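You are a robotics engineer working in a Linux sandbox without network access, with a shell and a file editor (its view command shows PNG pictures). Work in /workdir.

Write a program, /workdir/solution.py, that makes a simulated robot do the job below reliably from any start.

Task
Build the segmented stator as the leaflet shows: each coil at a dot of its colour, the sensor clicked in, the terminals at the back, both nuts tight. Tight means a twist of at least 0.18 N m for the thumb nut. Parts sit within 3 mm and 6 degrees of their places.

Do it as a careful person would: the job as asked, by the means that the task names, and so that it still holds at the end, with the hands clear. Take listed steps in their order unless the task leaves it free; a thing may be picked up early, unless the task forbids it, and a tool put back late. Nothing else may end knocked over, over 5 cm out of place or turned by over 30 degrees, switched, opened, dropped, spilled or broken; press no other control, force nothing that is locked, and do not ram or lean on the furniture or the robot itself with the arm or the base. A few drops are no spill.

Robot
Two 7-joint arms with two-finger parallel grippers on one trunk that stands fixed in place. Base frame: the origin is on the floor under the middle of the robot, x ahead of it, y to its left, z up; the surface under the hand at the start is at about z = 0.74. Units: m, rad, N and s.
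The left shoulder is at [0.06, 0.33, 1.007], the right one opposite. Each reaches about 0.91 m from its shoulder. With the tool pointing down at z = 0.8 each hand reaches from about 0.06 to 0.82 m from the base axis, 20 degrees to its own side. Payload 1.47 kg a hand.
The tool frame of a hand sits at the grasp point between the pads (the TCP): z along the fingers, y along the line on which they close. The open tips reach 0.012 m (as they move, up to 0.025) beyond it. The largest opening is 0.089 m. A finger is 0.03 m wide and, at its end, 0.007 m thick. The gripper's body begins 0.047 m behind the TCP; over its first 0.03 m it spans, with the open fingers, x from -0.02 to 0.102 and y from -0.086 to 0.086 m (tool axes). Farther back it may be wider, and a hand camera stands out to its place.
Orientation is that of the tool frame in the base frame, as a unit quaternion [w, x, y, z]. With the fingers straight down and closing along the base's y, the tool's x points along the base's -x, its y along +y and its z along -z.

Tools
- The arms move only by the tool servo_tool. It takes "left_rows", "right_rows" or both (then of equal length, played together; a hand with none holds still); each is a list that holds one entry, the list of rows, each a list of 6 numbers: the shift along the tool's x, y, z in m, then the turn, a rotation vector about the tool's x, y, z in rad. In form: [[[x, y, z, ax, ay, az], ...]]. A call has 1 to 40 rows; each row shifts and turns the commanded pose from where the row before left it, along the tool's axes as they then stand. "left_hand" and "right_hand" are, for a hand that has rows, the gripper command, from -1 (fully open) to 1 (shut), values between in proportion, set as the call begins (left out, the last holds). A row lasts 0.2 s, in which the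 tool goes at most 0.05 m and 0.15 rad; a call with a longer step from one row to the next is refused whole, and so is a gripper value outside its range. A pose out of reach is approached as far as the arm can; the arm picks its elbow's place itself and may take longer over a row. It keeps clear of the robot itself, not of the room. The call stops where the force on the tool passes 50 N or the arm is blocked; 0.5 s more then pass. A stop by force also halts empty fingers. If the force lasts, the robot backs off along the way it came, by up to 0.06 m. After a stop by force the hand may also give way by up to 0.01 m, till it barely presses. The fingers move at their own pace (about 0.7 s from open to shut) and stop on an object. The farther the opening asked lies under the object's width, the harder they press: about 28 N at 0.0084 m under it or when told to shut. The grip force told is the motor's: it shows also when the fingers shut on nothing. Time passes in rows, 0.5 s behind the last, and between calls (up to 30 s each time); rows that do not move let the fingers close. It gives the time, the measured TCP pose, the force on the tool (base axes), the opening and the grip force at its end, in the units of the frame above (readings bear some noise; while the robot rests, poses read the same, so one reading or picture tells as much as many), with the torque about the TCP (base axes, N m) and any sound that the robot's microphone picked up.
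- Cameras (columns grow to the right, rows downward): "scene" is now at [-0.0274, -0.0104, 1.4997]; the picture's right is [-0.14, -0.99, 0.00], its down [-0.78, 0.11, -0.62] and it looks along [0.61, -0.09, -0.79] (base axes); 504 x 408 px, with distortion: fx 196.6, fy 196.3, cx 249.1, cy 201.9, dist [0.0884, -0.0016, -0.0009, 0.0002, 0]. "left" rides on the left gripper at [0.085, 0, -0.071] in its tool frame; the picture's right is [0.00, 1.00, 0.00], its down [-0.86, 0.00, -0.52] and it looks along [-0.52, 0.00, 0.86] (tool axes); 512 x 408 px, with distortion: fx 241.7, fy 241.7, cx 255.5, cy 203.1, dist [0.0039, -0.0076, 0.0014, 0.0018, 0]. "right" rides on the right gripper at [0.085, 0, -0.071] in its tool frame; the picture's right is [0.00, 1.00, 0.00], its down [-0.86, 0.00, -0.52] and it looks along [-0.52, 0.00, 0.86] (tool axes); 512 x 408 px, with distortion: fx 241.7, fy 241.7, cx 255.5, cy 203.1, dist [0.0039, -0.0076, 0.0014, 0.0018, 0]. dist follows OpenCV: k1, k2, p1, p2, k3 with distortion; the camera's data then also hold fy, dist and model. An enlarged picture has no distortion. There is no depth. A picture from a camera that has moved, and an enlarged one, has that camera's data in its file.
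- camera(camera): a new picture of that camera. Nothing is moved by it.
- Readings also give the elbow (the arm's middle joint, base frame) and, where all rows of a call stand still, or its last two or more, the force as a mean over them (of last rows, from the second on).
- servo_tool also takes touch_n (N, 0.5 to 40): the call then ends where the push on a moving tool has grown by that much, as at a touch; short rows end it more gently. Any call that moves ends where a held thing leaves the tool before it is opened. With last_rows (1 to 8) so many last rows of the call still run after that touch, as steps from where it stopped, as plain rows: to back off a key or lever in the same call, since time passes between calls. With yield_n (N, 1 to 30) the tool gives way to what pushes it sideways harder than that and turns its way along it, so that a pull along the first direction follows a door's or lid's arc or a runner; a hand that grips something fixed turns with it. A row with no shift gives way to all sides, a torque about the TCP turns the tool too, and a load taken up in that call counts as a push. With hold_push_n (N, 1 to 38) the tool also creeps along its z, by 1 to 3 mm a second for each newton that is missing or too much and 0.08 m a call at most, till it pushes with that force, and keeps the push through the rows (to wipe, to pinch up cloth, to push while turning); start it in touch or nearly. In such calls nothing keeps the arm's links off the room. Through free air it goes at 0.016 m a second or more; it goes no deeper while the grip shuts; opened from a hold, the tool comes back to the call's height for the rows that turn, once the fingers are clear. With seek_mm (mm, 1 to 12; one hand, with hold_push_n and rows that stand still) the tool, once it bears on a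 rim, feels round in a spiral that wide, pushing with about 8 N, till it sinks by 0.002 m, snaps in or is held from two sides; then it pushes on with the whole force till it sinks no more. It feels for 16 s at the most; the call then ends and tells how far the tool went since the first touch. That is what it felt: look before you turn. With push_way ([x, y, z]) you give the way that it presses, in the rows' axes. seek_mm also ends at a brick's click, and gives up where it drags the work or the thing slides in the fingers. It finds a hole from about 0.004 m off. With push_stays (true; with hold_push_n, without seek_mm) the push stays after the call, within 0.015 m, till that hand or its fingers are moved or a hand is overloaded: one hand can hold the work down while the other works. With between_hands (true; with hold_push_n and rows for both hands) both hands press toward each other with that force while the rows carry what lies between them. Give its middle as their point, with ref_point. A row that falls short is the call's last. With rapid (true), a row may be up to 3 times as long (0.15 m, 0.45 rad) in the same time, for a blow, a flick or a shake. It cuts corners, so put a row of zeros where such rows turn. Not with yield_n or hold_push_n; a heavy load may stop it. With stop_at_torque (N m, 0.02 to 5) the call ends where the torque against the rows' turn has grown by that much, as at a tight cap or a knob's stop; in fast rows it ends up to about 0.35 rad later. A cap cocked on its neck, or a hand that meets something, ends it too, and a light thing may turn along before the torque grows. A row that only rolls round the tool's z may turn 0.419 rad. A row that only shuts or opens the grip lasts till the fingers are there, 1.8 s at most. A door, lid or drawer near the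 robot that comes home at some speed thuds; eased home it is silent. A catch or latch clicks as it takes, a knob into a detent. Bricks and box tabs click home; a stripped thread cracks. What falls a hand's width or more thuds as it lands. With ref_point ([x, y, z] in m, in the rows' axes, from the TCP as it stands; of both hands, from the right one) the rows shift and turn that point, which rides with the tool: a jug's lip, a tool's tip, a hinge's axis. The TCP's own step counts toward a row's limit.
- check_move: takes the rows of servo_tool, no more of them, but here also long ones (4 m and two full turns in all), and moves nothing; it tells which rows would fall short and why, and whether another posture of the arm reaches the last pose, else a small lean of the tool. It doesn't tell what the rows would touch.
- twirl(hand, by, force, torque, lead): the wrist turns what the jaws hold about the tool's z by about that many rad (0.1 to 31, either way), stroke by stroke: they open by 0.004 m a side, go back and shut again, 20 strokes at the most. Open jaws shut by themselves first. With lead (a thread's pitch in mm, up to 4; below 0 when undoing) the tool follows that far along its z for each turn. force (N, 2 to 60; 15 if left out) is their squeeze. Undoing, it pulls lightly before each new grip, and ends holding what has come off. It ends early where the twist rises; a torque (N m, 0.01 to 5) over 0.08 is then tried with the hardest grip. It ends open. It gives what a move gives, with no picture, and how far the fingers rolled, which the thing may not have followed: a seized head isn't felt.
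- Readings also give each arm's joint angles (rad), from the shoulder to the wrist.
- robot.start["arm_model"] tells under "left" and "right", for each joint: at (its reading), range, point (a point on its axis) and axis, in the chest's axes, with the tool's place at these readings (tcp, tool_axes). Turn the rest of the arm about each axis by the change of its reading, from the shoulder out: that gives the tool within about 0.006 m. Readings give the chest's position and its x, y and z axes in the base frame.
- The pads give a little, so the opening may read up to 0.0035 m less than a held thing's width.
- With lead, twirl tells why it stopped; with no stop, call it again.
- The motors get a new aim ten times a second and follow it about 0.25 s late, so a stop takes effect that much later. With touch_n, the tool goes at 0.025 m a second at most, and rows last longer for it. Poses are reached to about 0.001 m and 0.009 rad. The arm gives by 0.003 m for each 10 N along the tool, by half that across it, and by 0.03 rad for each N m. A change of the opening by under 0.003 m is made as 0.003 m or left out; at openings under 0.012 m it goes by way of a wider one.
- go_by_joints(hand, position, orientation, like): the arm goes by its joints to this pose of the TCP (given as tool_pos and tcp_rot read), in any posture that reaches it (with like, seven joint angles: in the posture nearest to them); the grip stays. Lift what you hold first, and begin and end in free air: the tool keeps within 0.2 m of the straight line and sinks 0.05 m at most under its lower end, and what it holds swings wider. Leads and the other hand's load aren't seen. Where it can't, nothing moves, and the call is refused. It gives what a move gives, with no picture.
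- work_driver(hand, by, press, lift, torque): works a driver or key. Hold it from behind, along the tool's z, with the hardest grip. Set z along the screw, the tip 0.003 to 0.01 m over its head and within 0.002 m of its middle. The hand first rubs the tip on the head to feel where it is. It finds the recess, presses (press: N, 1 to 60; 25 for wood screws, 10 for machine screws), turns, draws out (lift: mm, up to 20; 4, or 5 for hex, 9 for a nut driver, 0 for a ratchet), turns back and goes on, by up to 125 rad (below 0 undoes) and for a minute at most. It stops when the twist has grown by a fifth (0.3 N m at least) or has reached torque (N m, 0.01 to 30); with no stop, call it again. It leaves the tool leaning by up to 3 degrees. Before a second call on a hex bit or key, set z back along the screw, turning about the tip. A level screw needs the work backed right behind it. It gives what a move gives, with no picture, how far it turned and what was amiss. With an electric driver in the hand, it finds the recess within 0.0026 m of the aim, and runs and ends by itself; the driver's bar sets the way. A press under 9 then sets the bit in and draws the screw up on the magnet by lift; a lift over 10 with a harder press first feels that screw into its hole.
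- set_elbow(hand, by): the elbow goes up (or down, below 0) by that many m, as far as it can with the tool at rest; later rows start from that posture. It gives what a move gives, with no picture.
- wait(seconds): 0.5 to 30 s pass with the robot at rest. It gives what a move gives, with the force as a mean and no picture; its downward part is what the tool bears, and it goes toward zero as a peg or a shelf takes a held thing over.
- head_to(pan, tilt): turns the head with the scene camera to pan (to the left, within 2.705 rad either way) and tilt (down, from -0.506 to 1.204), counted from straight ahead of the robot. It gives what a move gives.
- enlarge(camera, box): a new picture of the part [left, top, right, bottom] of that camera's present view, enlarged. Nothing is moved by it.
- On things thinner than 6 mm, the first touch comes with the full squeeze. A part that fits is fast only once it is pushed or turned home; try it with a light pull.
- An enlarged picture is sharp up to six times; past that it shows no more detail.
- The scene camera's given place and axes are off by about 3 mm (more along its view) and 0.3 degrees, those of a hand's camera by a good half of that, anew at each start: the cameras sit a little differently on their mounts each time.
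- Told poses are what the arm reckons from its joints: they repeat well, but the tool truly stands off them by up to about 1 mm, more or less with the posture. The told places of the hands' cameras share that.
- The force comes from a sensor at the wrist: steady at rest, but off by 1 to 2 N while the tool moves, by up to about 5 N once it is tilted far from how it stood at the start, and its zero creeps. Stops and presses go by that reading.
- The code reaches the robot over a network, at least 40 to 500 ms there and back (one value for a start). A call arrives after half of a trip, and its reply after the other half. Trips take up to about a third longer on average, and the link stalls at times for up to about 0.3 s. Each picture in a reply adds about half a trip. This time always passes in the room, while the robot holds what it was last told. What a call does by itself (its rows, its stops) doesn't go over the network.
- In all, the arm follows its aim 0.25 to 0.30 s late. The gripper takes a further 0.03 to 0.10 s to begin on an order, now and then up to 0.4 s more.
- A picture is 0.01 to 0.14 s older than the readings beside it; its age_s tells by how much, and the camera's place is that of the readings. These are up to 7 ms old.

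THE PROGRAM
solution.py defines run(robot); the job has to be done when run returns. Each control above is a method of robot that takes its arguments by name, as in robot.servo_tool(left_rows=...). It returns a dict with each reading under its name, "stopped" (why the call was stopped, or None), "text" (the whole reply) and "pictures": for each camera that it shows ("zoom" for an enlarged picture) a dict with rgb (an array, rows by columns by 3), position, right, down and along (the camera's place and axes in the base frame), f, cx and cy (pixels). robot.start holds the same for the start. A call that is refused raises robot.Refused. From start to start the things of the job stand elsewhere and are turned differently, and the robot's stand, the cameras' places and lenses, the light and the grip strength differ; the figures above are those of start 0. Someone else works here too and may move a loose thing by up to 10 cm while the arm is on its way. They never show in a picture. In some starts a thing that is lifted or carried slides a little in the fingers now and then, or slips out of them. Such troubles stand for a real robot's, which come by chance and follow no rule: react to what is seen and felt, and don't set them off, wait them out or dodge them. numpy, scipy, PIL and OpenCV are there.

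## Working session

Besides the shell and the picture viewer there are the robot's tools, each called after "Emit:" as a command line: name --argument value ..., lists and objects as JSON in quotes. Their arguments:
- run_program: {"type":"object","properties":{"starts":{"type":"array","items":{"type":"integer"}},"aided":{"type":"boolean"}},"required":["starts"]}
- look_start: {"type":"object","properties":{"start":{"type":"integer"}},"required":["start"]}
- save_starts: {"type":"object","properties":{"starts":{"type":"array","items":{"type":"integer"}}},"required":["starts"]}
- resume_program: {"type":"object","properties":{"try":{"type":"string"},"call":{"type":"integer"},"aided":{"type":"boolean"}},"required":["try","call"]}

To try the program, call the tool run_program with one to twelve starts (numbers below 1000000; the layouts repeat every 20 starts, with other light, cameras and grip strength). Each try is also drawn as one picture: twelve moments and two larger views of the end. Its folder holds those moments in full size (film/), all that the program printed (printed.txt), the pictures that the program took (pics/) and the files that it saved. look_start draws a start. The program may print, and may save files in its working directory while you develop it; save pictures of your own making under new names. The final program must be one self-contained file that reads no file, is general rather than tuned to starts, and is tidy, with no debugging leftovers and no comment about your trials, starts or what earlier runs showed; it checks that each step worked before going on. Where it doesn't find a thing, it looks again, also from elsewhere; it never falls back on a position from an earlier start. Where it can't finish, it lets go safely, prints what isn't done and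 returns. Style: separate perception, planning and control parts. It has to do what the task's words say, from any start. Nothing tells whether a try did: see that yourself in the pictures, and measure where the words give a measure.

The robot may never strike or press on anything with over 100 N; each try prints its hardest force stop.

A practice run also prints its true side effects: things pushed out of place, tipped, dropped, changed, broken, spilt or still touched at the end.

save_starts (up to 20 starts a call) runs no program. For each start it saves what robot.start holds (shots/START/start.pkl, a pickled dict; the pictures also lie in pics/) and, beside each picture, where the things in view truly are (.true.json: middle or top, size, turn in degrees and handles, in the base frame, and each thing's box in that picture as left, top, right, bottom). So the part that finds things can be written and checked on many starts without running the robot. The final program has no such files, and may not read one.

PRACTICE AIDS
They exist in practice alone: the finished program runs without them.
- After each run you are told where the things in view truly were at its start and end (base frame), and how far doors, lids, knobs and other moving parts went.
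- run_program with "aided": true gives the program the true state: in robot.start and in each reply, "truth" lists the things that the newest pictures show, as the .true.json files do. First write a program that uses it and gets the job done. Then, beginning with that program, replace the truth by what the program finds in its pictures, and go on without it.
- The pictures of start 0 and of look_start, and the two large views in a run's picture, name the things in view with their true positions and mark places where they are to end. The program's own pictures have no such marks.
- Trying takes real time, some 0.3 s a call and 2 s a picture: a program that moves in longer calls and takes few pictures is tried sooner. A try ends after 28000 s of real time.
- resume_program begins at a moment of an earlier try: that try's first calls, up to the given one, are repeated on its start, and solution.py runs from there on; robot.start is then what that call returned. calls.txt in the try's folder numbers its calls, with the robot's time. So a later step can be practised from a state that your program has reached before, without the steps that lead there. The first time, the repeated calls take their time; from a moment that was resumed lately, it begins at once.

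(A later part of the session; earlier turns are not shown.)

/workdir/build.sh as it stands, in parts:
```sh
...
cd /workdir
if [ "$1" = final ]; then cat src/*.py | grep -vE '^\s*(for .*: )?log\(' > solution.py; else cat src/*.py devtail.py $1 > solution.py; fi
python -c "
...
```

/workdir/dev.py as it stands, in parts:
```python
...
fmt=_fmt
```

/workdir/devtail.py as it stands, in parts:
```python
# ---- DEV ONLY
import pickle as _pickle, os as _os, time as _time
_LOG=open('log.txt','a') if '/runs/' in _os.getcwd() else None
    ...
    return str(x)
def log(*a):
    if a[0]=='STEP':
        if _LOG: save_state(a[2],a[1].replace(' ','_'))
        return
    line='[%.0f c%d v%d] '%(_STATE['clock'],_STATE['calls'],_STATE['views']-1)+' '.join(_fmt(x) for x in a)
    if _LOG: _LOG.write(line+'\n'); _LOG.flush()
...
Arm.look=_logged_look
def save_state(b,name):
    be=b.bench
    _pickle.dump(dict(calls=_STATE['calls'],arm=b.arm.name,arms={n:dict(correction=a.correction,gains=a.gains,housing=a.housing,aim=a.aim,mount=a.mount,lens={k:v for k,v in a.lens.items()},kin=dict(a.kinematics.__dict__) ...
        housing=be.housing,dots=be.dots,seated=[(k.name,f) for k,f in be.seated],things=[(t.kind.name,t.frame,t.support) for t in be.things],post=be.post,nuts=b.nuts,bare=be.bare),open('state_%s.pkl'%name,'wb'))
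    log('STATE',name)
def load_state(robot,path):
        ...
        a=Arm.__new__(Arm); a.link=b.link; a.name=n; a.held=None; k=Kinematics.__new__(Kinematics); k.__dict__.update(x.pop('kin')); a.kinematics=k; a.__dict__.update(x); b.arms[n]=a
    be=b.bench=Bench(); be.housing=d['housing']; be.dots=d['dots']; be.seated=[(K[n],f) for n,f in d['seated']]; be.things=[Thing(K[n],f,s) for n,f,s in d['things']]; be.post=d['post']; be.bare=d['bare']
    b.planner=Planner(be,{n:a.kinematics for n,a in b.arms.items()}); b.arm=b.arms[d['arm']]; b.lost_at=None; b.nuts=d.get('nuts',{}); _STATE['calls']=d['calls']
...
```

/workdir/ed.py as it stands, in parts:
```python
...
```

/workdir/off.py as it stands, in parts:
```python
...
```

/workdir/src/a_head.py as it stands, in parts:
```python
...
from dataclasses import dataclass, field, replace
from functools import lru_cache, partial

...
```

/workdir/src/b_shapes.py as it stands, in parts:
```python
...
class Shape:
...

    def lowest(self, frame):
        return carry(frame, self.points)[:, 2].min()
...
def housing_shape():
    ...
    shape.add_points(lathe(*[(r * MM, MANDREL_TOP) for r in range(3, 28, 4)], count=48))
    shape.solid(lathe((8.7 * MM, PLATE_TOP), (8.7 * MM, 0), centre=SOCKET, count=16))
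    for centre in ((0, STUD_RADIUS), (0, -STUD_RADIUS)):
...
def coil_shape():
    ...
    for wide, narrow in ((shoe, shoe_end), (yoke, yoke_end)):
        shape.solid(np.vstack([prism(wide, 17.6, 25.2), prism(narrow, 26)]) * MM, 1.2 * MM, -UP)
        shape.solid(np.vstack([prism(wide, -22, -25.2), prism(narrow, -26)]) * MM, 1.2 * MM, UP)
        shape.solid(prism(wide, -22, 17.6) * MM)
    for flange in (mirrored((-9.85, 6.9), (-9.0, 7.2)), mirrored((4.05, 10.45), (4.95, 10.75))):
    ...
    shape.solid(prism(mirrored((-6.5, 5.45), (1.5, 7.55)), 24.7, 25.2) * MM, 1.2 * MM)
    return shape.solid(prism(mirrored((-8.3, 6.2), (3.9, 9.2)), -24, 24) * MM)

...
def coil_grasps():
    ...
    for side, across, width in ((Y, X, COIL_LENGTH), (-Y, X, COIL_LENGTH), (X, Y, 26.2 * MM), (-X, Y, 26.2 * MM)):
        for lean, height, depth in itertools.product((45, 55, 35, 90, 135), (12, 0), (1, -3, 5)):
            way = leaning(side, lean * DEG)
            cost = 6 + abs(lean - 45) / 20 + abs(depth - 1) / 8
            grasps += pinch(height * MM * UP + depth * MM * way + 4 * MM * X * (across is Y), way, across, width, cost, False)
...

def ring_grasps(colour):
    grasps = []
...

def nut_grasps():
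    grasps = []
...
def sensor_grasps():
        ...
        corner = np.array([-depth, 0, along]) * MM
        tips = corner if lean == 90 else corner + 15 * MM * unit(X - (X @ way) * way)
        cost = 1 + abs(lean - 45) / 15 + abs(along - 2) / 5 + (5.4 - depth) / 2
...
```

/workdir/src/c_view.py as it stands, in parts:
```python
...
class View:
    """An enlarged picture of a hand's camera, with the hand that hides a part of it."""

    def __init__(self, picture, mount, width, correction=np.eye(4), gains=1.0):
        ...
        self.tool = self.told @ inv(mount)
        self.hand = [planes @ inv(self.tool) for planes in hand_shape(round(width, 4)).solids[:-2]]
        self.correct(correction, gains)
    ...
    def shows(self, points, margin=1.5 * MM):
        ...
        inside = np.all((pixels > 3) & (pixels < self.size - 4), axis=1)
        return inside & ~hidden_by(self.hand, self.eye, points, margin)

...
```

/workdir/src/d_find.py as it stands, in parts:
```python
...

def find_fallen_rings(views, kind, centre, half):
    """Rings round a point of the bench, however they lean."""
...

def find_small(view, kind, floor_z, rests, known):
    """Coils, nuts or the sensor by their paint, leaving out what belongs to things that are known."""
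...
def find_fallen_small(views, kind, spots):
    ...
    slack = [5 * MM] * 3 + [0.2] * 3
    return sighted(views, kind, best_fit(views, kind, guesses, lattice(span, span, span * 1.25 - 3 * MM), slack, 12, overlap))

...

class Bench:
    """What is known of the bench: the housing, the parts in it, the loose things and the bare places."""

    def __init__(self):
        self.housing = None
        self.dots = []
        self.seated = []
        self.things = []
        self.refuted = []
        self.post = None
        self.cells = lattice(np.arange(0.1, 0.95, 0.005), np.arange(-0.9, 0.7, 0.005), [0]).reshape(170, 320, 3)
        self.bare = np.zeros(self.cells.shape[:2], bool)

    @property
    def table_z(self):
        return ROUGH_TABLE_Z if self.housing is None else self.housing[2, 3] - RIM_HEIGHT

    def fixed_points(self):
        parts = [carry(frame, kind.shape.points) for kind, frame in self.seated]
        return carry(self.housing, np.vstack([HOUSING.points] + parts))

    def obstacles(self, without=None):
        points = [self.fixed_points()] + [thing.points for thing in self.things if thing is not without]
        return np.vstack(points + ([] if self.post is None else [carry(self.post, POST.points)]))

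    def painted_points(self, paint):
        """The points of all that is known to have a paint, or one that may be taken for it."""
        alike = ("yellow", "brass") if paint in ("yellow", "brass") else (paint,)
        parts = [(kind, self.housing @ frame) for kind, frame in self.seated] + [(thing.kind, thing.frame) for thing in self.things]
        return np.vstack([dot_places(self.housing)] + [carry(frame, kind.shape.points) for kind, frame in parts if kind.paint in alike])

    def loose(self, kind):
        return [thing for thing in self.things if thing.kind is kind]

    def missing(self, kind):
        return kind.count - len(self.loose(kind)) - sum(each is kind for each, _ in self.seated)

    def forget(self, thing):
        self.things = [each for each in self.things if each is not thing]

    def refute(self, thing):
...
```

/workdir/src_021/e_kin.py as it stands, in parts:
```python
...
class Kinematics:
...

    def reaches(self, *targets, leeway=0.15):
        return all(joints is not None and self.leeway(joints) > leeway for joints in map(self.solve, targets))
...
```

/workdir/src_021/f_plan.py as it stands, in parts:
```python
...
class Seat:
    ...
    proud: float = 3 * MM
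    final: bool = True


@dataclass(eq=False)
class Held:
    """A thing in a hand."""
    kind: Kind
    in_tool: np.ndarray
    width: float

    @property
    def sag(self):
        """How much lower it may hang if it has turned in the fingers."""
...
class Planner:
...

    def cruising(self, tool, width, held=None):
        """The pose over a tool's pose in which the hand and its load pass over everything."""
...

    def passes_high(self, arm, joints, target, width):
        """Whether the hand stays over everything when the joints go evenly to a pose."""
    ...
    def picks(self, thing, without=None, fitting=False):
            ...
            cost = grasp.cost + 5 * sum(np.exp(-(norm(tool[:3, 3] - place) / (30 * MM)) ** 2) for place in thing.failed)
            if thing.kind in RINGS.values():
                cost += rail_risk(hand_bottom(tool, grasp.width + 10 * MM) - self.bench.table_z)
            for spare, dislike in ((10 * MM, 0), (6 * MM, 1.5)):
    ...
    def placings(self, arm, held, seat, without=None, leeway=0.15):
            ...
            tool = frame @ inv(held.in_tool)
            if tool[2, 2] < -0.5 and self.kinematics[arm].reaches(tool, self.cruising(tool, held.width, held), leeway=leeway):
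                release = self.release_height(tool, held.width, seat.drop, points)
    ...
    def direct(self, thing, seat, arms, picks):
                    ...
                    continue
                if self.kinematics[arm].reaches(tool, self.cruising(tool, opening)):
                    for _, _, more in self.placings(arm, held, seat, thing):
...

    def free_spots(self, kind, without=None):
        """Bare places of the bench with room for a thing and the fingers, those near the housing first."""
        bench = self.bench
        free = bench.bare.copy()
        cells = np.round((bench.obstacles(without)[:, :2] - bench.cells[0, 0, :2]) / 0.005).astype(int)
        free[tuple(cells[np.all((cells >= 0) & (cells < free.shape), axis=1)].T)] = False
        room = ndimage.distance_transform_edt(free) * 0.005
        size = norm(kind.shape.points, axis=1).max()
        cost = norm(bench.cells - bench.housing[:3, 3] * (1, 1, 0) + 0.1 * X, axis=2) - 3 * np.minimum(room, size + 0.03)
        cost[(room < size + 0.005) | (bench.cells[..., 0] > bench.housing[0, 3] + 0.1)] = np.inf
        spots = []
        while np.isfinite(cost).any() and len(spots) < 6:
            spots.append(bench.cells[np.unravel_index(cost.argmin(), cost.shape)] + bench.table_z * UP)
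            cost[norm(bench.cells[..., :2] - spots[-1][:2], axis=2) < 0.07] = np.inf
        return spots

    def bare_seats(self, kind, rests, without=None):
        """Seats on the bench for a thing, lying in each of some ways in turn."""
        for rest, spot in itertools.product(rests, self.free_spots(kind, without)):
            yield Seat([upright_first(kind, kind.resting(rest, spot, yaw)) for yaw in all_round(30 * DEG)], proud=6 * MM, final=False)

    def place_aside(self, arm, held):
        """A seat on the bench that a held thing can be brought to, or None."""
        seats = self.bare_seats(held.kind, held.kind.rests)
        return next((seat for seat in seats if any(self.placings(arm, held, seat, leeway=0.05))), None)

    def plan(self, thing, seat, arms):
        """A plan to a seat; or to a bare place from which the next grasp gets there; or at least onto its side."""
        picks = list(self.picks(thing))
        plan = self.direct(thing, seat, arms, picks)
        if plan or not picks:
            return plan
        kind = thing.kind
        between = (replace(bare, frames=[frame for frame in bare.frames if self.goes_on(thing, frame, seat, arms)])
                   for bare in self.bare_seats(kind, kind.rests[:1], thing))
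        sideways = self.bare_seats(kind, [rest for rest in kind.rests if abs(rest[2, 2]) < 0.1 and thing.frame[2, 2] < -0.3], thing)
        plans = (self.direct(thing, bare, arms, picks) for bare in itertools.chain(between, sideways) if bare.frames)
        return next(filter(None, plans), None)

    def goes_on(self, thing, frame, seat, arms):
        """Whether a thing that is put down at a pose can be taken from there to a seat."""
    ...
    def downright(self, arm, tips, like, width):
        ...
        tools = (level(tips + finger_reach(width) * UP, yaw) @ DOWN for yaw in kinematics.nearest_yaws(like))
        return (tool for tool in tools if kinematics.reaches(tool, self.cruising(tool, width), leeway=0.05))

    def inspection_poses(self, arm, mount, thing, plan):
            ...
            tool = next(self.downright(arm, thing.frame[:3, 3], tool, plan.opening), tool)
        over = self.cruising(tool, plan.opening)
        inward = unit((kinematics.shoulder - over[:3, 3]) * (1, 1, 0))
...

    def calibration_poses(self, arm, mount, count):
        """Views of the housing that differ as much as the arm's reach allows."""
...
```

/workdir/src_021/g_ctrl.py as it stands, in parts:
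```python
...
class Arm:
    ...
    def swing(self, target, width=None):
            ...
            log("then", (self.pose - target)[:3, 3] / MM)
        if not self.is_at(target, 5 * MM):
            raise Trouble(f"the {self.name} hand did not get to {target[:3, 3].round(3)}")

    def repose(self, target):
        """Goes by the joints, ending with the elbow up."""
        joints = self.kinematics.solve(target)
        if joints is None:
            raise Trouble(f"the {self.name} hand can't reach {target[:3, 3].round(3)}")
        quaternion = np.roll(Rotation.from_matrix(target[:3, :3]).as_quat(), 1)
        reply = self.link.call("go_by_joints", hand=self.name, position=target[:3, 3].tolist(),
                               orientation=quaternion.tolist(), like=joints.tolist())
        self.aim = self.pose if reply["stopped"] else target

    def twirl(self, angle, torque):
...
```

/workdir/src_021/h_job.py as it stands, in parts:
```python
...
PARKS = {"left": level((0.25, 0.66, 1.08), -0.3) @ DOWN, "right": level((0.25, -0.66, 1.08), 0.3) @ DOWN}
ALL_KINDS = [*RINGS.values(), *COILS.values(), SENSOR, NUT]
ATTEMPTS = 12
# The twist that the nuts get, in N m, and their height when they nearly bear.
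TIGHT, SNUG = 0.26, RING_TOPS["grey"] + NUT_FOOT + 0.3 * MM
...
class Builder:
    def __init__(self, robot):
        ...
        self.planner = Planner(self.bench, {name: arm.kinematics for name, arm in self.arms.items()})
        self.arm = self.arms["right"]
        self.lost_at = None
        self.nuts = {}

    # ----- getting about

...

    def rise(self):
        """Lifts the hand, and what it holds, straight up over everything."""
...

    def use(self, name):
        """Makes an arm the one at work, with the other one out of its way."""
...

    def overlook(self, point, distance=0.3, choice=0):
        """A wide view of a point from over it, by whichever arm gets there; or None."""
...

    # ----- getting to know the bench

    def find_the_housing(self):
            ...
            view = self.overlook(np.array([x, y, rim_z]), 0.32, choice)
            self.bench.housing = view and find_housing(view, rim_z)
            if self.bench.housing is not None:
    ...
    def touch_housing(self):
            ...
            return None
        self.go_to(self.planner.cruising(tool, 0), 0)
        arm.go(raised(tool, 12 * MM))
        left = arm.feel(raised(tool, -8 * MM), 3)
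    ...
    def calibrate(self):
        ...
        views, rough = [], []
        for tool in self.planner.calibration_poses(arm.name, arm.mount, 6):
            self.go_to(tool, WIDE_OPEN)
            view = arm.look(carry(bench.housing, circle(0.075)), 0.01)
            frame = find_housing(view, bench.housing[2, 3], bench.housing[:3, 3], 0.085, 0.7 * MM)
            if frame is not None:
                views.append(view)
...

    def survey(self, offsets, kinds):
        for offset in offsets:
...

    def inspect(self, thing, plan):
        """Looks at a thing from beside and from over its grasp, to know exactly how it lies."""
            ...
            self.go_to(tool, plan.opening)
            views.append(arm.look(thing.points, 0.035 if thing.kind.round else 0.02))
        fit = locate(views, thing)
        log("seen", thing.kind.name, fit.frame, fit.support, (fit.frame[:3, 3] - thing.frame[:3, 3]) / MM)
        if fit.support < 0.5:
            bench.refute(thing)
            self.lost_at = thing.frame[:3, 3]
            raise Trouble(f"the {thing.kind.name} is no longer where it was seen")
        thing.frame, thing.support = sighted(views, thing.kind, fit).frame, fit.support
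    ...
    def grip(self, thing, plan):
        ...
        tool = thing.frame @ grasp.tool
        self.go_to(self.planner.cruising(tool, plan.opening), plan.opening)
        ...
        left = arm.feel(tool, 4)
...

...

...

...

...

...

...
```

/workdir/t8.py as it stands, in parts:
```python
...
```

View /workdir/my/a.png

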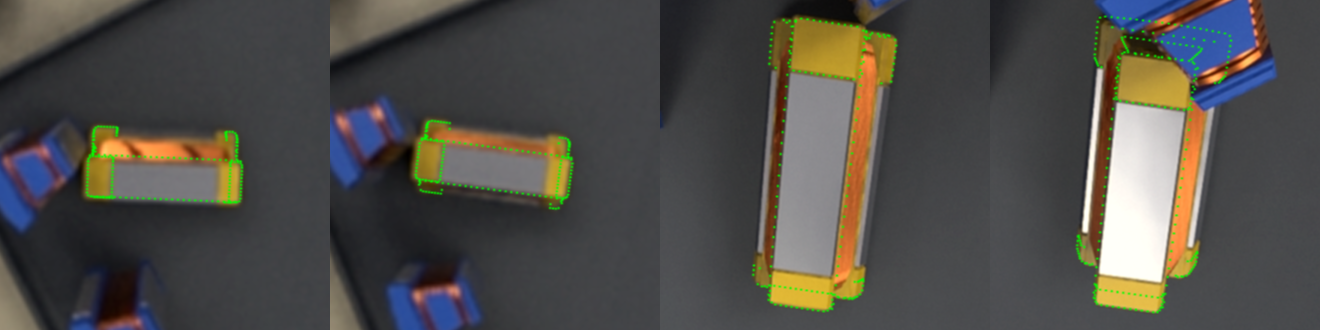

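```bash
cd /workdir && cat >> t8.py <<'EOF'
ims=[]
for v in vs[2:]:
    zz=np.arange(-30,30,0.1); yy=np.arange(-16,16,0.1)
    P=carry(x.frame,lattice([-12.0],yy,zz)*MM).reshape(len(yy),len(zz),3)
    im=v.colours(P); f=(im@np.float32(PAINTS['yellow']))[130:190].mean(0); d=np.gradient(f)
    print([round(zz[i],1) for i in range(1,len(d)-1) if abs(d[i])>3 and abs(d[i])>=abs(d[max(0,i-8):i+8]).max()])
    ims.append(np.clip(im[...,::-1],0,255).astype(np.uint8))
sheet(ims,2)
EOF
python t8.py
```

```text
2966
[[0.55   0.048  0.7645]
 [0.514  0.072  0.7665]
 [0.55   0.05   0.8405]]
8.46478271484375 ('<[531.8, 59.0, 755.9] y-39.0 t89.7>', 0.51) [[-0.0272  0.585   0.8106]
 [-0.048   0.8092 -0.5856]
 [-0.9985 -0.0549  0.0061]]
[np.float64(-25.7), np.float64(-18.7), np.float64(17.3), np.float64(26.3)]
[np.float64(-25.5), np.float64(-18.7), np.float64(17.6), np.float64(26.7)]
```

View /workdir/my/a.png

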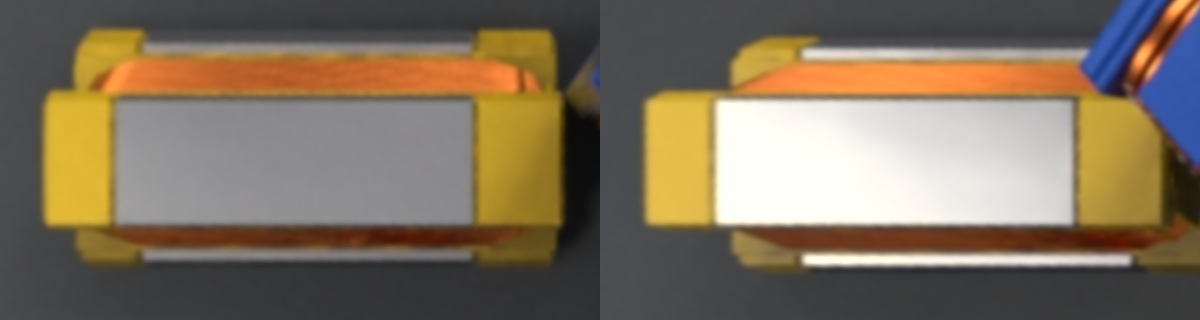

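```bash
cd /workdir && python - <<'EOF'
from ed import *
sub(B,"prism(wide, 17.6, 25.2)","prism(wide, 17.3, 25.2)")
sub(B,"prism(wide, -22, -25.2)","prism(wide, -19, -25.2)")
sub(B,"prism(wide, -22, 17.6)","prism(wide, -19, 17.3)")
sub(B,"    return shape.solid(prism(mirrored((-8.3, 6.2), (3.9, 9.2)), -24, 24) * MM)",
"""    winding, winding_end = mirrored((-8.3, 6.2), (3.9, 9.2)), mirrored((-8.3, 3.5), (3.9, 5.5))
    return shape.solid(np.vstack([prism(winding, -20, 20), prism(winding_end, -24, 24)]) * MM)""")
sub(B,'''    def lowest(self, frame):''','''    @cached_property
    def hull(self):
        return planes_of(self.points)

    def lowest(self, frame):''')
sub(A,"from functools import lru_cache, partial","from functools import cached_property, lru_cache, partial")
sub(B,'''    shape.solid(lathe((8.7 * MM, PLATE_TOP), (8.7''','''    for angle in all_round(30 * DEG):
        ends = [radius * heading(angle + side * 15 * DEG)[:2] for radius in (54 * MM, 61 * MM) for side in (-1, 1)]
        shape.solid(prism(ends, PLATE_TOP, 0))
    shape.solid(lathe((8.7 * MM, PLATE_TOP), (8.7''')
block(B,'def ring_grasps(','def nut_grasps(','''def cornered(corner, way, side):
    """Where the middle of leaning finger tips is when their corner on a side is at a point."""
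    return corner - 15 * MM * unit(side - (side @ way) * way)


def ring_grasps(colour):
    grasps = []
    width = RING_OUTER - np.sqrt(RING_INNER ** 2 - (15 * MM) ** 2)
    for angle in all_round(15 * DEG):
        out, along = heading(angle), heading(angle + np.pi / 2)
        if np.abs(wrap(angle - lug_angles(colour))).min() > 29 * DEG:
            middle = (RING_OUTER - width / 2) * out
            for depth in (5.0, 4.2):
                grasps += pinch(middle - depth * MM * UP, -UP, out, width, 5.0 - depth, spare=(depth - 3.3) * MM)
            for side, lean in itertools.product((along, -along), (25, 50)):
                way = leaning(side, lean * DEG)
                grasps += pinch(cornered(middle + 4 * MM * side - 11 * MM * UP, way, -UP), way, out, width - MM, 6 + lean / 25, False)
    return grasps


''')
sub(B,"tips = corner if lean == 90 else corner + 15 * MM * unit(X - (X @ way) * way)","tips = corner if lean == 90 else cornered(corner, way, -X)")
sub(B,"itertools.product((45, 55, 35, 90, 135), (12, 0), (1, -3, 5))","itertools.product((45, 55, 35, 20, 90, 70, 110, 135, 160), (12, 0, -12), (1, -3, 5))")
sub(B,'''            cost = 6 + abs(lean - 45) / 20 + abs(depth - 1) / 8''','''            cost = 6 + abs(lean - 45) / 20 + abs(depth - 1) / 8 + (height < 0)''')
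# view screens
sub(C,"        self.hand = [planes","        self.screens = [planes")
sub(C,"hidden_by(self.hand, self.eye","hidden_by(self.screens, self.eye")
sub(C,'"""An enlarged picture of a hand\'s camera, with the hand that hides a part of it."""','"""An enlarged picture of a hand\'s camera. `screens` are the solids that hide a part of it, the hand\'s at first."""')
sub(D,'''    return sighted(views, kind, best_fit(views, kind, guesses, lattice(span, span, span * 1.25 - 3 * MM), slack, 12, overlap))''',
'''    frame = best_fit(views, kind, guesses, lattice(span, span, span * 1.25 - 3 * MM), slack, 12, overlap).frame
    return sighted(views, kind, best_fit(views, kind, [frame, frame @ spin(x=np.pi)], np.zeros((1, 3)), slack, 2, overlap))''')
block(D,'def find_fallen_rings(','def find_small(','''def find_leaning_ring(views, kind, centre, half, widest):
    """The likeliest ring round a point of the bench that leans by up to an angle, or None."""
    guesses = []
    for turn in tilts(10 * DEG, widest):
        slope = np.sin(tilt_of(turn))
        facing = sorted(views, key=lambda view: -unit(view.eye - centre) @ turn[:3, 2])[:2]
        offsets = np.arange(0.012 - 0.7 * half * slope, 0.11 + 0.7 * half * slope, 0.02)
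        for view, offset in itertools.product(facing, offsets):
            guesses += [(score, guess) for score, guess in ring_guesses(view, kind.paint, level(centre) @ turn @ shift(z=offset), half, 2.5 * MM)
                        if -0.015 < guess[2, 3] - centre[2] - RING_OUTER * slope < 0.11]
    chosen = []
    for _, guess in sorted(guesses, key=lambda each: -each[0]):
        if len(chosen) < 12 and all(norm(guess[:3, 2] - other[:3, 2]) > 0.2 or norm((guess - other)[:3, 3]) > 0.012 for other in chosen):
            chosen.append(guess)
    return max((fit_ring_to(views, kind, guess) for guess in chosen), key=lambda thing: thing.support, default=None)


''')
block(D,'class Bench:',None,'''class Bench:
    """What is known of the bench: the housing, the parts in it, the loose things and the places that are free."""

    def __init__(self):
        self.housing = None
        self.dots = []
        self.seated = []
        self.things = []
        self.vacated = []
        self.post = None
        self.cells = lattice(np.arange(0.1, 0.95, 0.005), np.arange(-0.9, 0.7, 0.005), [0]).reshape(170, 320, 3)
        self.bare = np.zeros(self.cells.shape[:2], bool)

    @property
    def table_z(self):
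        return ROUGH_TABLE_Z if self.housing is None else self.housing[2, 3] - RIM_HEIGHT

    def parts(self, without=None):
        """The kind and pose of each part, in the housing or loose."""
        seated = [(kind, self.housing @ frame) for kind, frame in self.seated]
        return seated + [(thing.kind, thing.frame) for thing in self.things if thing is not without]

    def obstacles(self, without=None):
        shapes = [(HOUSING, self.housing)] + [(kind.shape, frame) for kind, frame in self.parts(without)]
        shapes += [] if self.post is None else [(POST, self.post)]
        return np.vstack([carry(frame, shape.points) for shape, frame in shapes])

    def screens(self, near, without=None):
        """The solids round a place that may hide a thing there."""
        solids = [(planes, self.housing) for planes in HOUSING.solids]
        solids += [(kind.shape.hull, frame) for kind, frame in self.parts(without) if not kind.hollow]
        return [planes @ inv(frame) for planes, frame in solids if norm(frame[:2, 3] - near[:2]) < 0.15]

    def painted_points(self, paint):
        """The points of all that is known to have a paint, or one that may be taken for it."""
        alike = ("yellow", "brass") if paint in ("yellow", "brass") else (paint,)
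        return np.vstack([dot_places(self.housing)] + [carry(frame, kind.shape.points) for kind, frame in self.parts() if kind.paint in alike])

    def loose(self, kind):
        return [thing for thing in self.things if thing.kind is kind]

    def missing(self, kind):
        return kind.count - sum(each is kind for each, _ in self.parts())

    def forget(self, thing):
        self.things = [each for each in self.things if each is not thing]

    def take(self, thing):
        """Notes that a thing has left its place, which is one to put things down at if it lay well there."""
        self.forget(thing)
        if tilt_of(thing.frame) < 12 * DEG and thing.points[:, 2].min() < self.table_z + 0.02 and apart(thing.frame, self.housing) > 0.14:
            self.vacated.append(thing)

    def add(self, thing, least=0.55):
        """Keeps a sighting if it is good, in place of a poorer one of the same thing or of one too many."""
        if thing.support < least or any(each is thing.kind and apart(self.housing @ frame, thing.frame) < 0.008 for each, frame in self.seated):
            return
        rivals = [each for each in self.loose(thing.kind) if norm((each.frame - thing.frame)[:3, 3]) < 0.015]
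        if not rivals and self.missing(thing.kind) <= 0:
            rivals = self.loose(thing.kind)
            if not rivals:
                return
        if rivals:
            weakest = min(rivals, key=lambda each: each.support)
            if weakest.support >= thing.support:
                return
            self.forget(weakest)
        self.things.append(thing)

    def search(self, view):
        """Adds the things that a view from above shows lying in a usual way."""
        for kind in RINGS.values():
            for thing in find_flat_rings(view, kind, self.table_z):
                if apart(thing.frame, self.housing) > 0.02:
                    self.add(thing)
        for kind in (*COILS.values(), SENSOR, NUT):
            built = carry(self.housing, HOUSING.points[norm(HOUSING.points[:, :2], axis=1) < 0.062])
            known = [built] + [thing.points for thing in self.things if thing.kind is not kind]
            for thing in find_small(view, kind, self.table_z + 3 * MM, kind.rests if kind.round else kind.rests[:1], known):
                self.add(thing)

    def check(self, views, centre, half):
        """Forgets the things round a point that the views no longer show in their places, and gives their kinds."""
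        gone = []
        for thing in [thing for thing in self.things if norm(thing.frame[:2, 3] - centre[:2]) < half]:
            fits = [refine([view], thing.kind.shape, thing.kind.paint, thing.frame, [MM] * 3 + [0.02] * 3, 2 * MM)
                    for view in views if view.shows(thing.points).mean() > 0.8]
            log("check", thing.kind.name, thing.frame, np.array([fit.support for fit in fits]))
            if len(fits) > 1 and max(fit.support for fit in fits) < 0.6:
                self.forget(thing)
                gone.append(thing.kind)
        return gone

    def note_bare(self, view):
        places = (self.cells + self.table_z * UP).reshape(-1, 3)
        seen = view.shows(places, 4 * MM) & (norm(places[:, :2] - view.eye[:2], axis=1) < 0.35)
        shades = np.log((view.colours(places[seen]) + 5) / (TABLE_COLOUR + 5))
        self.bare.reshape(-1)[seen] = (np.ptp(shades, axis=1) < 0.12) & (np.abs(shades.mean(axis=1)) < 0.4)
''')
EOF
cat > t8.py <<'EOF'
from off import *
b=ST('021_start100','yellow_coil_in_slot_1'); be=b.bench; k=b.planner.kinematics['right']
f=be.housing@spin(z=SLOT_ANGLES[0]) @ shift(COIL_RADIUS, 0, SLOT_FLOOR + COIL_HALF)@COILS['red'].grasps[0].tool
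for dz in (0,30,60,70,80,100):
    t=raised(f,dz*MM); j=k.solve(t); w=t[:3,3]-0.2*t[:3,2]
    print(dz,None if j is None else j.round(2),[round(norm(t[:3,3]-L*t[:3,2]-k.shoulder),4) for L in (0.2,0.25,0.3)], None if j is None else (k.chain(j)[1][[4,5,6]]-t[:3,3]).round(3).tolist())
print(k.points, [len(x.grasps) for x in ALL_KINDS])
EOF
python t8.py
```

```text
0 [ 0.49  1.05  0.    0.85 -0.    1.23 -1.35] [np.float64(0.7057), np.float64(0.7084), np.float64(0.7145)] [[-0.067, -0.036, 0.247], [-0.067, -0.036, 0.247], [-0.0, -0.0, 0.15]]
30 [ 0.49  1.03  0.    0.8  -0.    1.31 -1.35] [np.float64(0.7069), np.float64(0.7117), np.float64(0.7199)] [[-0.067, -0.036, 0.247], [-0.067, -0.036, 0.247], [-0.0, -0.0, 0.15]]
60 [ 0.49  1.03  0.    0.72 -0.    1.39 -1.35] [np.float64(0.7093), np.float64(0.7162), np.float64(0.7265)] [[-0.067, -0.036, 0.247], [-0.067, -0.036, 0.247], [-0.0, -0.0, 0.15]]
70 [ 0.49  1.04  0.    0.67 -0.    1.43 -1.35] [np.float64(0.7104), np.float64(0.718), np.float64(0.7289)] [[-0.067, -0.036, 0.247], [-0.067, -0.036, 0.247], [-0.0, -0.0, 0.15]]
80 [ 0.49  1.05  0.    0.62 -0.    1.46 -1.35] [np.float64(0.7117), np.float64(0.7199), np.float64(0.7315)] [[-0.067, -0.036, 0.247], [-0.067, -0.036, 0.247], [-0.0, -0.0, 0.15]]
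100 None [np.float64(0.7145), np.float64(0.7241), np.float64(0.737)] None
[[ 0.0601 -0.33    1.007 ]
 [ 0.0601 -0.33    1.007 ]
 [ 0.0165 -0.3613  1.2951]
 [ 0.0564 -0.3285  1.3046]
 [ 0.328  -0.1059  1.301 ]
 [ 0.328  -0.1059  1.301 ]
 [ 0.3869 -0.0578  1.204 ]] [216, 180, 180, 180, 216, 658, 658, 658, 118, 44]
```

```bash
cd /workdir && python - <<'EOF'
from ed import *
sub(E,'''    def reaches(self''','''    def stretched(self, target):
        return norm(target[:3, 3] - 0.3 * target[:3, 2] - self.shoulder) > 0.715

    def reaches(self''')
sub(F,'''    final: bool = True

''','''    final: bool = True

    def holding(self, thing):
        """The pose that a thing has all but fallen into, or None."""
        for frame in self.frames:
            off = inv(frame) @ thing.frame
            turn = tilt_of(off) if thing.kind.round else norm(turn_of(off))
            if norm(off[:2, 3]) < 3 * MM and abs(off[2, 3]) < self.proud and turn < 6 * DEG:
                return frame
        return None

''')
block(F,'    def cruising(','    def passes_high(','''    def cruising(self, arm, tool, width, held=None):
        """The pose over a tool's pose in which the hand and its load pass over everything; far out, the hand leans to get there."""
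        kinematics = self.kinematics[arm]
        axis = unit(np.cross(tool[:3, 3] - kinematics.shoulder, UP))
        for lean in (0, 5 * DEG, 10 * DEG):
            over = pose(tool[:3, 3], (spin(*lean * axis) @ tool)[:3, :3])
            bottom = hand_bottom(over, width)
            if held:
                bottom = min(bottom, held.kind.shape.lowest(over @ held.in_tool) - held.sag)
            over = raised(over, max(0.0, self.bench.table_z + CRUISE - bottom))
            if not kinematics.stretched(over):
                break
        return over

''')
sub(F,"            if thing.kind in RINGS.values():\n","            if thing.kind.hollow:\n")
sub(F,"reaches(tool, self.cruising(tool, held.width, held), leeway=leeway)","reaches(tool, self.cruising(arm, tool, held.width, held), leeway=leeway)")
sub(F,"reaches(tool, self.cruising(tool, opening)):","reaches(tool, self.cruising(arm, tool, opening)):")
sub(F,"self.cruising(tool, width), leeway=0.05)","self.cruising(arm, tool, width), leeway=0.05)")
sub(F,"over = self.cruising(tool, plan.opening)","over = self.cruising(arm, tool, plan.opening)")
block(F,'    def free_spots(','    def goes_on(','''    def free_spots(self, kind, without=None):
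        """Places with room for a thing and the fingers: bare ones, those near the housing first, then those that its like have left."""
        bench = self.bench
        obstacles = bench.obstacles(without)[:, :2]
        free = bench.bare.copy()
        cells = np.round((obstacles - bench.cells[0, 0, :2]) / 0.005).astype(int)
        free[tuple(cells[np.all((cells >= 0) & (cells < free.shape), axis=1)].T)] = False
        room = ndimage.distance_transform_edt(free) * 0.005
        size = norm(kind.shape.points, axis=1).max()
        cost = norm(bench.cells - bench.housing[:3, 3] * (1, 1, 0) + 0.1 * X, axis=2) - 3 * np.minimum(room, size + 0.03)
        cost[(room < size + 0.005) | (bench.cells[..., 0] > bench.housing[0, 3] + 0.1)] = np.inf
        spots = []
        while np.isfinite(cost).any() and len(spots) < 5:
            spots.append(bench.cells[np.unravel_index(cost.argmin(), cost.shape)] + bench.table_z * UP)
            cost[norm(bench.cells[..., :2] - spots[-1][:2], axis=2) < 0.07] = np.inf
        left = [np.r_[thing.frame[:2, 3], thing.points[:, 2].min()] for thing in bench.vacated
                if thing.kind.hollow == kind.hollow and thing.kind.round == kind.round]
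        gaps = [norm(obstacles - spot[:2], axis=1).min() for spot in left]
        return spots + [left[number] for number in np.argsort(gaps)[::-1][:4] if gaps[number] > size + 2 * MM]

    def spare_seats(self, kind, rests, without=None):
        """Seats on the bench for a thing, lying in each of some ways in turn; on its side, its top is toward the robot."""
        for rest, spot in itertools.product(rests, self.free_spots(kind, without)):
            frames = [upright_first(kind, kind.resting(rest, spot, yaw)) for yaw in all_round(30 * DEG)]
            yield Seat([frame for frame in frames if frame[0, 2] < 0.1], entry=8 * MM, drop=12 * MM, proud=16 * MM, final=False)

    def place_aside(self, arm, held):
        """A seat on the bench that a held thing can be brought to, or None."""
        seats = self.spare_seats(held.kind, held.kind.rests)
        return next((seat for seat in seats if any(self.placings(arm, held, seat, leeway=0.05))), None)

    def first_plan(self, thing, seats, arms):
        """The plan that brings a thing to the first of some seats that it can be brought to, or None."""
        picks = list(self.picks(thing))
        plans = (self.direct(thing, seat, arms, picks) for seat in seats if seat.frames)
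        return next(filter(None, plans), None) if picks else None

    def plan(self, thing, seat, arms):
        """A plan to a seat; or to a place from which the next grasp gets there; or, if it has fallen over, to one with more room."""
        kind = thing.kind
        between = (replace(spare, frames=[frame for frame in spare.frames if self.goes_on(thing, frame, seat, arms)])
                   for spare in self.spare_seats(kind, kind.rests[:1], thing))
        roomier = self.spare_seats(kind, kind.rests[1:]) if tilt_of(thing.frame) > 20 * DEG else []
        return self.first_plan(thing, itertools.chain([seat], between, roomier), arms)

    def clearing(self, thing, arms):
        """A plan that takes a thing out of the way, or None."""
        return self.first_plan(thing, self.spare_seats(thing.kind, thing.kind.rests), arms)

''')
block(F,'    def calibration_poses(',None,'''    def views_round(self, arm, mount, point, distance, count):
        """Poses from which a hand's camera looks at a point from sides as far apart as its reach allows."""
        poses = list(self.viewpoints(arm, mount, point, distance, (0.0, 0.3)))
        return self.spread(arm, poses, count, lambda a, b: apart(a @ mount, b @ mount))

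    def calibration_poses(self, arm, mount, count):
        """Views of the housing that differ as much as the arm's reach allows."""
        poses = [tool for distance, pitches in ((0.19, (0.0, 0.3)), (0.27, (0.5, 0.0, -0.25)))
                 for tool in self.viewpoints(arm, mount, self.bench.housing[:3, 3], distance, pitches)]
        return self.spread(arm, poses, count, lambda a, b: norm(turn_of(inv(a) @ b)) + 6 * abs(a[2, 3] - b[2, 3]))

    def spread(self, arm, poses, count, difference):
        """Some of the poses that differ much from one another, in the order in which the wrist rolls through them."""
        chosen = poses[:1]
        while 0 < len(chosen) < min(count, len(poses)):
            chosen.append(max(poses, key=lambda tool: min(difference(tool, each) for each in chosen)))
        return sorted(chosen, key=lambda tool: self.kinematics[arm].solve(tool)[6])
''')
sub(G,'''        if not self.is_at(target, 5 * MM):
''','''        if not self.is_at(target, 5 * MM):
            self.aim = self.pose
''')
sub(G,'''        """Goes by the joints, ending with the elbow up."""
        joints = self.kinematics.solve(target)
        if joints is None:
            raise Trouble(f"the {self.name} hand can't reach {target[:3, 3].round(3)}")
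        quaternion = np.roll(Rotation.from_matrix(target[:3, :3]).as_quat(), 1)
        reply = self.link.call("go_by_joints", hand=self.name, position=target[:3, 3].tolist(),
                               orientation=quaternion.tolist(), like=joints.tolist())
        self.aim = self.pose if reply["stopped"] else target
''','''        """Goes by the joints, ending with the elbow up, and tells whether the robot found a way."""
        quaternion = np.roll(Rotation.from_matrix(target[:3, :3]).as_quat(), 1)
        try:
            reply = self.link.call("go_by_joints", hand=self.name, position=target[:3, 3].tolist(),
                                   orientation=quaternion.tolist(), like=self.kinematics.solve(target).tolist())
        except Trouble:
            return False
        self.aim = self.pose if reply["stopped"] else target
        return not reply["stopped"]
''')

block(H,'    def rise(self):','    def use(self','''    def cruising(self, tool, width):
        return self.planner.cruising(self.arm.name, tool, width, self.arm.held)

    def rise(self):
        """Lifts the hand, and what it holds, straight up over everything."""
        arm = self.arm
        above = self.cruising(arm.aim, arm.width)
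        lift = above[2, 3] - arm.aim[2, 3]
        if lift > 2 * MM:
            arm.go(raised(arm.aim, min(8 * MM, lift / 4)), raised(arm.aim, lift / 2), above)

    def go_to(self, target, width=None):
        """Rises and goes to a pose in free air: an empty hand far by the joints, else at an even height."""
        arm = self.arm
        self.rise()
        far = norm(target[:3, 3] - arm.aim[:3, 3]) > 0.1 or norm(turn_of(inv(arm.aim) @ target)) > 0.6
        if far and not arm.held and self.planner.passes_high(arm.name, arm.read("joint angles"), target, arm.width) and arm.repose(target):
            if width is not None and abs(width - arm.width) > 3 * MM:
                arm.set_fingers(width)
        else:
            arm.swing(target, width)

''')
block(H,'    def overlook(','    # ----- getting to know','''    def views_from(self, poses, points=None, margin=0.0):
        """The views from those of some poses that the hand gets to."""
        for tool in poses:
            try:
                self.go_to(tool, WIDE_OPEN)
            except Trouble as trouble:
                print(f"Leaving out a view: {trouble}.")
            else:
                yield self.arm.look(points, margin)

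    def overlook(self, point, distance=0.3, choice=0):
        """A wide view of a point from over it, by whichever arm gets there; or None."""
        for pitches, name in itertools.product(((0.54, 0.25), (0.0, -0.3)), self.arm_names()):
            arm = self.arms[name]
            poses = list(self.planner.viewpoints(name, arm.mount, point, distance, pitches))[choice:]
            if poses and (arm.housing is not None or arm is self.arm):
                self.use(name)
                return next(self.views_from(poses), None)
        return None

    def look_round(self, point, distance, half):
        """Views from several sides of what lies round a point, by the arm that gets round it best."""
        poses = {name: self.planner.views_round(name, self.arms[name].mount, point, distance, 4) for name in self.arm_names()}
        spans = {name: sum(apart(a, b) for a, b in itertools.combinations(each, 2)) for name, each in poses.items()}
        self.use(max(spans, key=lambda name: spans[name] * (1.5 if name == self.arm.name else 1)))
        return list(self.views_from(poses[self.arm.name], point + circle(half)))

''')
sub(H,"view and find_housing(view, rim_z)","view and find_housing(view, view.ahead(rim_z))")
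sub(H,"self.go_to(self.planner.cruising(tool, 0), 0)\n        arm.go(raised(tool, 12","self.go_to(self.cruising(tool, 0), 0)\n        arm.go(raised(tool, 12")
sub(H,'''        for tool in self.planner.calibration_poses(arm.name, arm.mount, 6):
            self.go_to(tool, WIDE_OPEN)
            view = arm.look(carry(bench.housing, circle(0.075)), 0.01)
            frame = find_housing(view, bench.housing[2, 3], bench.housing[:3, 3], 0.085, 0.7 * MM)
''','''        for view in self.views_from(self.planner.calibration_poses(arm.name, arm.mount, 6), carry(bench.housing, circle(0.075)), 0.01):
            frame = find_housing(view, bench.housing, 0.085, 0.7 * MM)
''')
block(H,'    def survey(','    def inspect(','''    def survey(self, offsets):
        for offset in offsets:
            view = self.overlook(carry(self.bench.housing, (*offset, -RIM_HEIGHT)))
            if view:
                self.bench.note_bare(view)
                self.bench.search(view)

    def prepare(self):
        for name, tool in (("left", PARKS["left"]), ("right", level((0.36, -0.2, 1.06), -0.6) @ DOWN)):
            if not self.arms[name].repose(tool):
                self.arms[name].swing(tool)
        self.find_the_housing()
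        self.calibrate()
        self.survey([(0.0, -0.25), (0.08, -0.47), (-0.03, -0.52), (-0.17, -0.5), (-0.17, -0.25), (-0.17, 0.0)])
        self.use("left")
        self.calibrate()
        self.survey([(0.0, 0.22), (-0.16, 0.26)])
        for t in self.bench.things: log(t.kind.name, t.frame, t.support)

    def search_for_ring(self, kind, views, centre):
        for widest in (10 * DEG, 80 * DEG):
            thing = find_leaning_ring(views, kind, centre, SEARCHED, widest) if self.bench.missing(kind) else None
            if thing:
                log("found", kind.name, thing.frame, thing.support)
                self.bench.add(thing, 0.5)

    def search_for_small(self, kind, views, centre):
        """Goes close to the spots of a kind's paint that belong to nothing known."""
        bench, tried = self.bench, []
        while bench.missing(kind) and len(tried) < 4:
            spots = paint_spots(views, kind.paint, centre, SEARCHED, bench.painted_points(kind.paint))
            spot = next((spot for spot in spots if all(norm((spot - each)[:2]) > 0.03 for each in tried)), None)
            if spot is None:
                return
            tried.append(spot)
            close = self.look_round(spot, 0.2, 0.06)
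            spots = paint_spots(close, kind.paint, np.r_[spot[:2], centre[2]], 0.06, bench.painted_points(kind.paint)) if close else []
            for view in close:
                view.screens += bench.screens(spot)
            if len(spots):
                thing = find_fallen_small(close, kind, spots)
                log("found", kind.name, thing.frame, thing.support, spot)
                bench.add(thing, 0.45)

    def find(self, kind):
        """Looks for a missing thing round where one was lost, then all over the bench, and for what else has moved there."""
        bench = self.bench
        known = len(bench.loose(kind))
        places = [] if self.lost_at is None else [self.lost_at + (x, y, 0) for x, y in ((0, 0), (0, -0.14), (0, 0.14), (-0.12, 0), (0.12, 0))]
        places += [carry(bench.housing, (x, y, 0)) for y in (-0.48, -0.24, 0.0, 0.3) for x in (0.04, -0.17)]
        for place in places:
            centre = np.r_[place[:2], bench.table_z]
            views = self.look_round(centre + 0.02 * UP, 0.28, SEARCHED)
            if len(views) < 2:
                continue
            bench.note_bare(max(views, key=lambda view: -view.camera[2, 2]))
            for each in dict.fromkeys([kind] + bench.check(views, centre, SEARCHED)):
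                (self.search_for_ring if each.hollow else self.search_for_small)(each, views, centre)
            if len(bench.loose(kind)) > known or not bench.missing(kind):
                return
        if not bench.loose(kind):
            raise Trouble(f"no {kind.name} was found")

    # ----- taking a thing and putting it down

    def choose(self, kind, seat):
        """The thing of a kind to take next and the plan for it; if none has room, a neighbour that is in the way."""
        bench, arms = self.bench, self.arm_names()
        things = sorted(bench.loose(kind), key=lambda thing: len(thing.failed) // 3 + apart(thing.frame, bench.housing))
        others = sorted((thing for thing in bench.things if thing is not things[0] and apart(thing.frame, things[0].frame) < 0.1),
                        key=lambda thing: apart(thing.frame, things[0].frame))
        choices = itertools.chain(((thing, self.planner.plan(thing, seat, arms)) for thing in things),
                                  ((thing, self.planner.clearing(thing, arms)) for thing in others))
        for thing, plan in choices:
            if plan:
                return thing, plan
        self.lose(things[0])
        raise Trouble(f"no hand has room to take the {kind.name}")

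    def lose(self, thing):
        """Forgets a thing, so that it is looked for anew."""
        self.bench.forget(thing)
        self.lost_at = thing.frame[:3, 3]

''')
sub(H,'''            views.append(arm.look(thing.points, 0.035 if thing.kind.round else 0.02))
''','''            views.append(arm.look(thing.points, 0.035 if thing.kind.round else 0.02))
            views[-1].screens += bench.screens(thing.frame[:3, 3], thing)
''')
sub(H,'''        if fit.support < 0.5:
            bench.refute(thing)
            self.lost_at = thing.frame[:3, 3]
''','''        if fit.support < 0.45:
            self.lose(thing)
''')
sub(H,"self.go_to(self.planner.cruising(tool, plan.opening), plan.opening)","self.go_to(self.cruising(tool, plan.opening), plan.opening)")
sub(H,"arm.go(raised(tool, max(0.015, self.bench.table_z + 0.066 - hand_bottom(tool, plan.opening))))","arm.go(raised(tool, max(0.015, max(self.bench.table_z + 0.066, thing.points[:, 2].max() + 0.008) - hand_bottom(tool, plan.opening))))")
block(H,'''        self.bench.forget(thing)
        arm.go(raised(arm.aim, 8''','    def placing(','''        self.bench.take(thing)
        self.rise()

    def pick(self, kind, seat):
        """Takes a loose thing of a kind, or one in its way, and gives the seat that it can be brought to in this grasp."""
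        inspected = None
        for _ in range(5):
            thing, plan = self.choose(kind, seat())
            if inspected == (thing, plan.arm):
                self.grip(thing, plan)
                return plan.seat
            self.use(plan.arm)
            self.inspect(thing, plan)
            inspected = (thing, plan.arm)
        raise Trouble(f"neither hand settles on a {kind.name}")

''')
sub(H,"self.go_to(self.planner.cruising(frame @ inv(held.in_tool), held.width, held))","self.go_to(self.cruising(frame @ inv(held.in_tool), held.width))")
sub(H,'''        self.arm.set_fingers(self.arm.held.width + RELEASE)
        self.arm.held = None
''','''        arm = self.arm
        if arm.held:
            arm.set_fingers(arm.held.width + RELEASE)
            arm.held = None
''')
block(H,'    def install(','    def press(','''    def bring(self, kind, seat):
        """Makes the next move that gets a thing of a kind nearer to its seat, and gives its pose once it is there."""
        self.free_the_hand()
        if self.bench.missing(kind):
            self.find(kind)
        for thing in self.bench.loose(kind):
            frame = None if thing.failed else seat().holding(thing)
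            if frame is not None:
                self.bench.forget(thing)
                return frame
        target = self.pick(kind, seat)
        return self.put(target) if target.final else self.lay_down(target)

    def install(self, kind, seat, finish):
        """Brings a thing of a kind to a seat, by way of the bench if need be, and starts afresh after a trouble.

        `seat` gives the seat as the arm at work reckons it, and `finish` lets
        go of the thing there and makes sure of it.
        """
        troubles = []
        for _ in range(MOVES):
            try:
                frame = self.bring(kind, seat)
                if frame is not None:
                    self.lost_at = frame[:3, 3]
                    finish(frame)
                    self.bench.seated.append((kind, inv(self.bench.housing) @ frame))
                    return
            except Trouble as trouble:
                log("TROUBLE", trouble)
                troubles.append(str(trouble))
                if troubles[-3:] == [str(trouble)] * 3 and "left the fingers" not in str(trouble):
                    break
                print(f"Trying again: {trouble}.")
        raise Trouble(f"the {kind.name} could not be fitted ({', '.join(dict.fromkeys(troubles))})")

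''')
sub(H,'''        if norm(turn_of(inv(arm.aim) @ tool)) > 0.1:
            self.go_to(self.planner.cruising(tool, 0), 0)''','''        if norm(turn_of(inv(arm.aim) @ tool)) > 0.1 or apart(arm.aim, tool) > 0.02:
            self.go_to(self.cruising(tool, 0), 0)''')
sub(H,"self.bench.things.append(Thing(kind, frame, 0.6))","self.bench.things.append(Thing(kind, frame, 0.6, [frame[:3, 3] + UP]))")
sub(H,'''            height = THREAD_START
''','''            self.reach_round_nut(frame)
            height = THREAD_START
''')
sub(H,'''    def start_nut(self''','''    def reach_round_nut(self, frame):
        """Brings the fingers round a nut on its stud, unless they are there."""
        arm, opening = self.arm, 2 * NUT_RADIUS + 12 * MM
        tool = next(self.planner.downright(arm.name, carry(frame, -3 * MM * UP), arm.aim, opening), None)
        if tool is None:
            raise Trouble(f"the {arm.name} hand can't reach the thumb nut")
        if not arm.held and norm((arm.pose - tool)[:3, 3]) > 5 * MM:
            self.go_to(self.cruising(tool, opening), opening)
            if arm.feel(tool, 4) > 3 * MM:
                raise Trouble("the fingers don't get round the thumb nut")

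    def start_nut(self''')
block(H,'''        arm, opening = self.arm, 2 * NUT_RADIUS + 12 * MM
        tool = next(self.planner.downright(name''','''            raise Trouble("the thumb nut does not get''','''        self.reach_round_nut(frame)
        if not any(self.arm.twirl(12, TIGHT) for _ in range(3)):
''')
sub(H,'''ALL_KINDS = [*RINGS.values(), *COILS.values(), SENSOR, NUT]
ATTEMPTS = 12
''','''# How many moves one part may take, and how far round a place a search looks.
MOVES, SEARCHED = 20, 0.17
''')
s=open('devtail.py').read()
s=s.replace("import pickle as _pickle","ALL_KINDS = [*RINGS.values(), *COILS.values(), SENSOR, NUT]\nimport pickle as _pickle")
s=s.replace("post=be.post,nuts","vacated=[(t.kind.name,t.frame,t.support) for t in be.vacated],post=be.post,nuts").replace("be.post=d['post'];","be.post=d['post']; be.vacated=[Thing(K[n],f,s) for n,f,s in d.get('vacated',[])];")
s=s.replace("""def log(*a):
    if a[0]=='STEP':
""","""def log(*a):
    if a[0]=='TROUBLE' and _LOG: save_state(_STATE['b'],'t%d'%_STATE['calls'],False)
    if a[0]=='STEP':
        _STATE['b']=a[2]
""").replace("def save_state(b,name):","def save_state(b,name,say=True):").replace("    log('STATE',name)","    if say: log('STATE',name)")
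open('devtail.py','w').write(s)
EOF
grep -n "planner.cruising" src/h_job.py; ./build.sh
cat > t8.py <<'EOF'
from off import *
def pl(b,kind,seat):
    t=time.time()
    try:
        th,p=b.choose(kind,seat); print(th.kind.name,fmt(th.frame),p.arm,round(p.grasp.cost,1),round(p.cost,1),p.seat.final,fmt(p.seat.frames[0]),len(p.seat.frames),'tool tilt',round(180-tilt_of(th.frame@p.grasp.tool)/DEG),round(time.time()-t,1),'s')
    except Trouble as e: print(e,time.time()-t)
def coil_seat(b,slot): return b.seat(spin(z=SLOT_ANGLES[slot]) @ shift(COIL_RADIUS, 0, SLOT_FLOOR + COIL_HALF), entry=2 * COIL_HALF, drop=11 * MM)()
if __name__=='__main__':
    b=ST('021_start100','yellow_coil_in_slot_1'); pl(b,COILS['yellow'],coil_seat(b,0))
    b=ST('021_start110','yellow_coil_in_slot_12'); be=b.bench; k=COILS['yellow']
    be.loose(k)[0].frame=pose((0.5318,0.059,0.7559),Rotation.from_matrix([[-0.0272,0.585,0.8106],[-0.048,0.8092,-0.5856],[-0.9985,-0.0549,0.0061]]).as_matrix())
    pl(b,k,coil_seat(b,11))
    b=ST('021_start117','red_ring'); be=b.bench; k=RINGS['red']
    vs=[RV('021_start117',i) for i in (73,74,75,76)]
    t=time.time(); x=find_leaning_ring(vs,k,np.array([0.57,-0.12,be.table_z]),0.17,80*DEG); print(show(x),time.time()-t)
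    be.take(be.loose(k)[0]); be.things.append(x)
    top=RING_TOPS['red']; pl(b,k,b.seat(shift(z=top), [0.], entry=STUD_TOP - top + 5*MM, drop=3 * MM)())
    sheet([draw(v,[(x.kind.shape,x.frame)],2.0,crop=330) for v in vs],4)
EOF
python t8.py
```

```text
32:        return self.planner.cruising(self.arm.name, tool, width, self.arm.held)
ok 0.8 s 2219 lines
yellow coil <[492.5, 158.5, 769.0] y6.1 t1.1> right 0.0 0.0 True <[683.0, 1.4, 777.9] y15.1 t0.0> 1 tool tilt 1 1.5 s
yellow coil <[531.8, 59.0, 755.9] y-39.0 t89.7> right 10.2 10.2 False <[425.0, -140.0, 752.5] y90.0 t90.0> 7 tool tilt 21 36.7 s
('<[585.3, -146.2, 783.7] y29.0 t47.8>', 0.8) 54.79601001739502
red ring <[585.3, -146.2, 783.7] y29.0 t47.8> right 0.0 2.1 True <[595.7, -59.8, 814.1] y0.2 t0.0> 1 tool tilt 48 0.7 s
```

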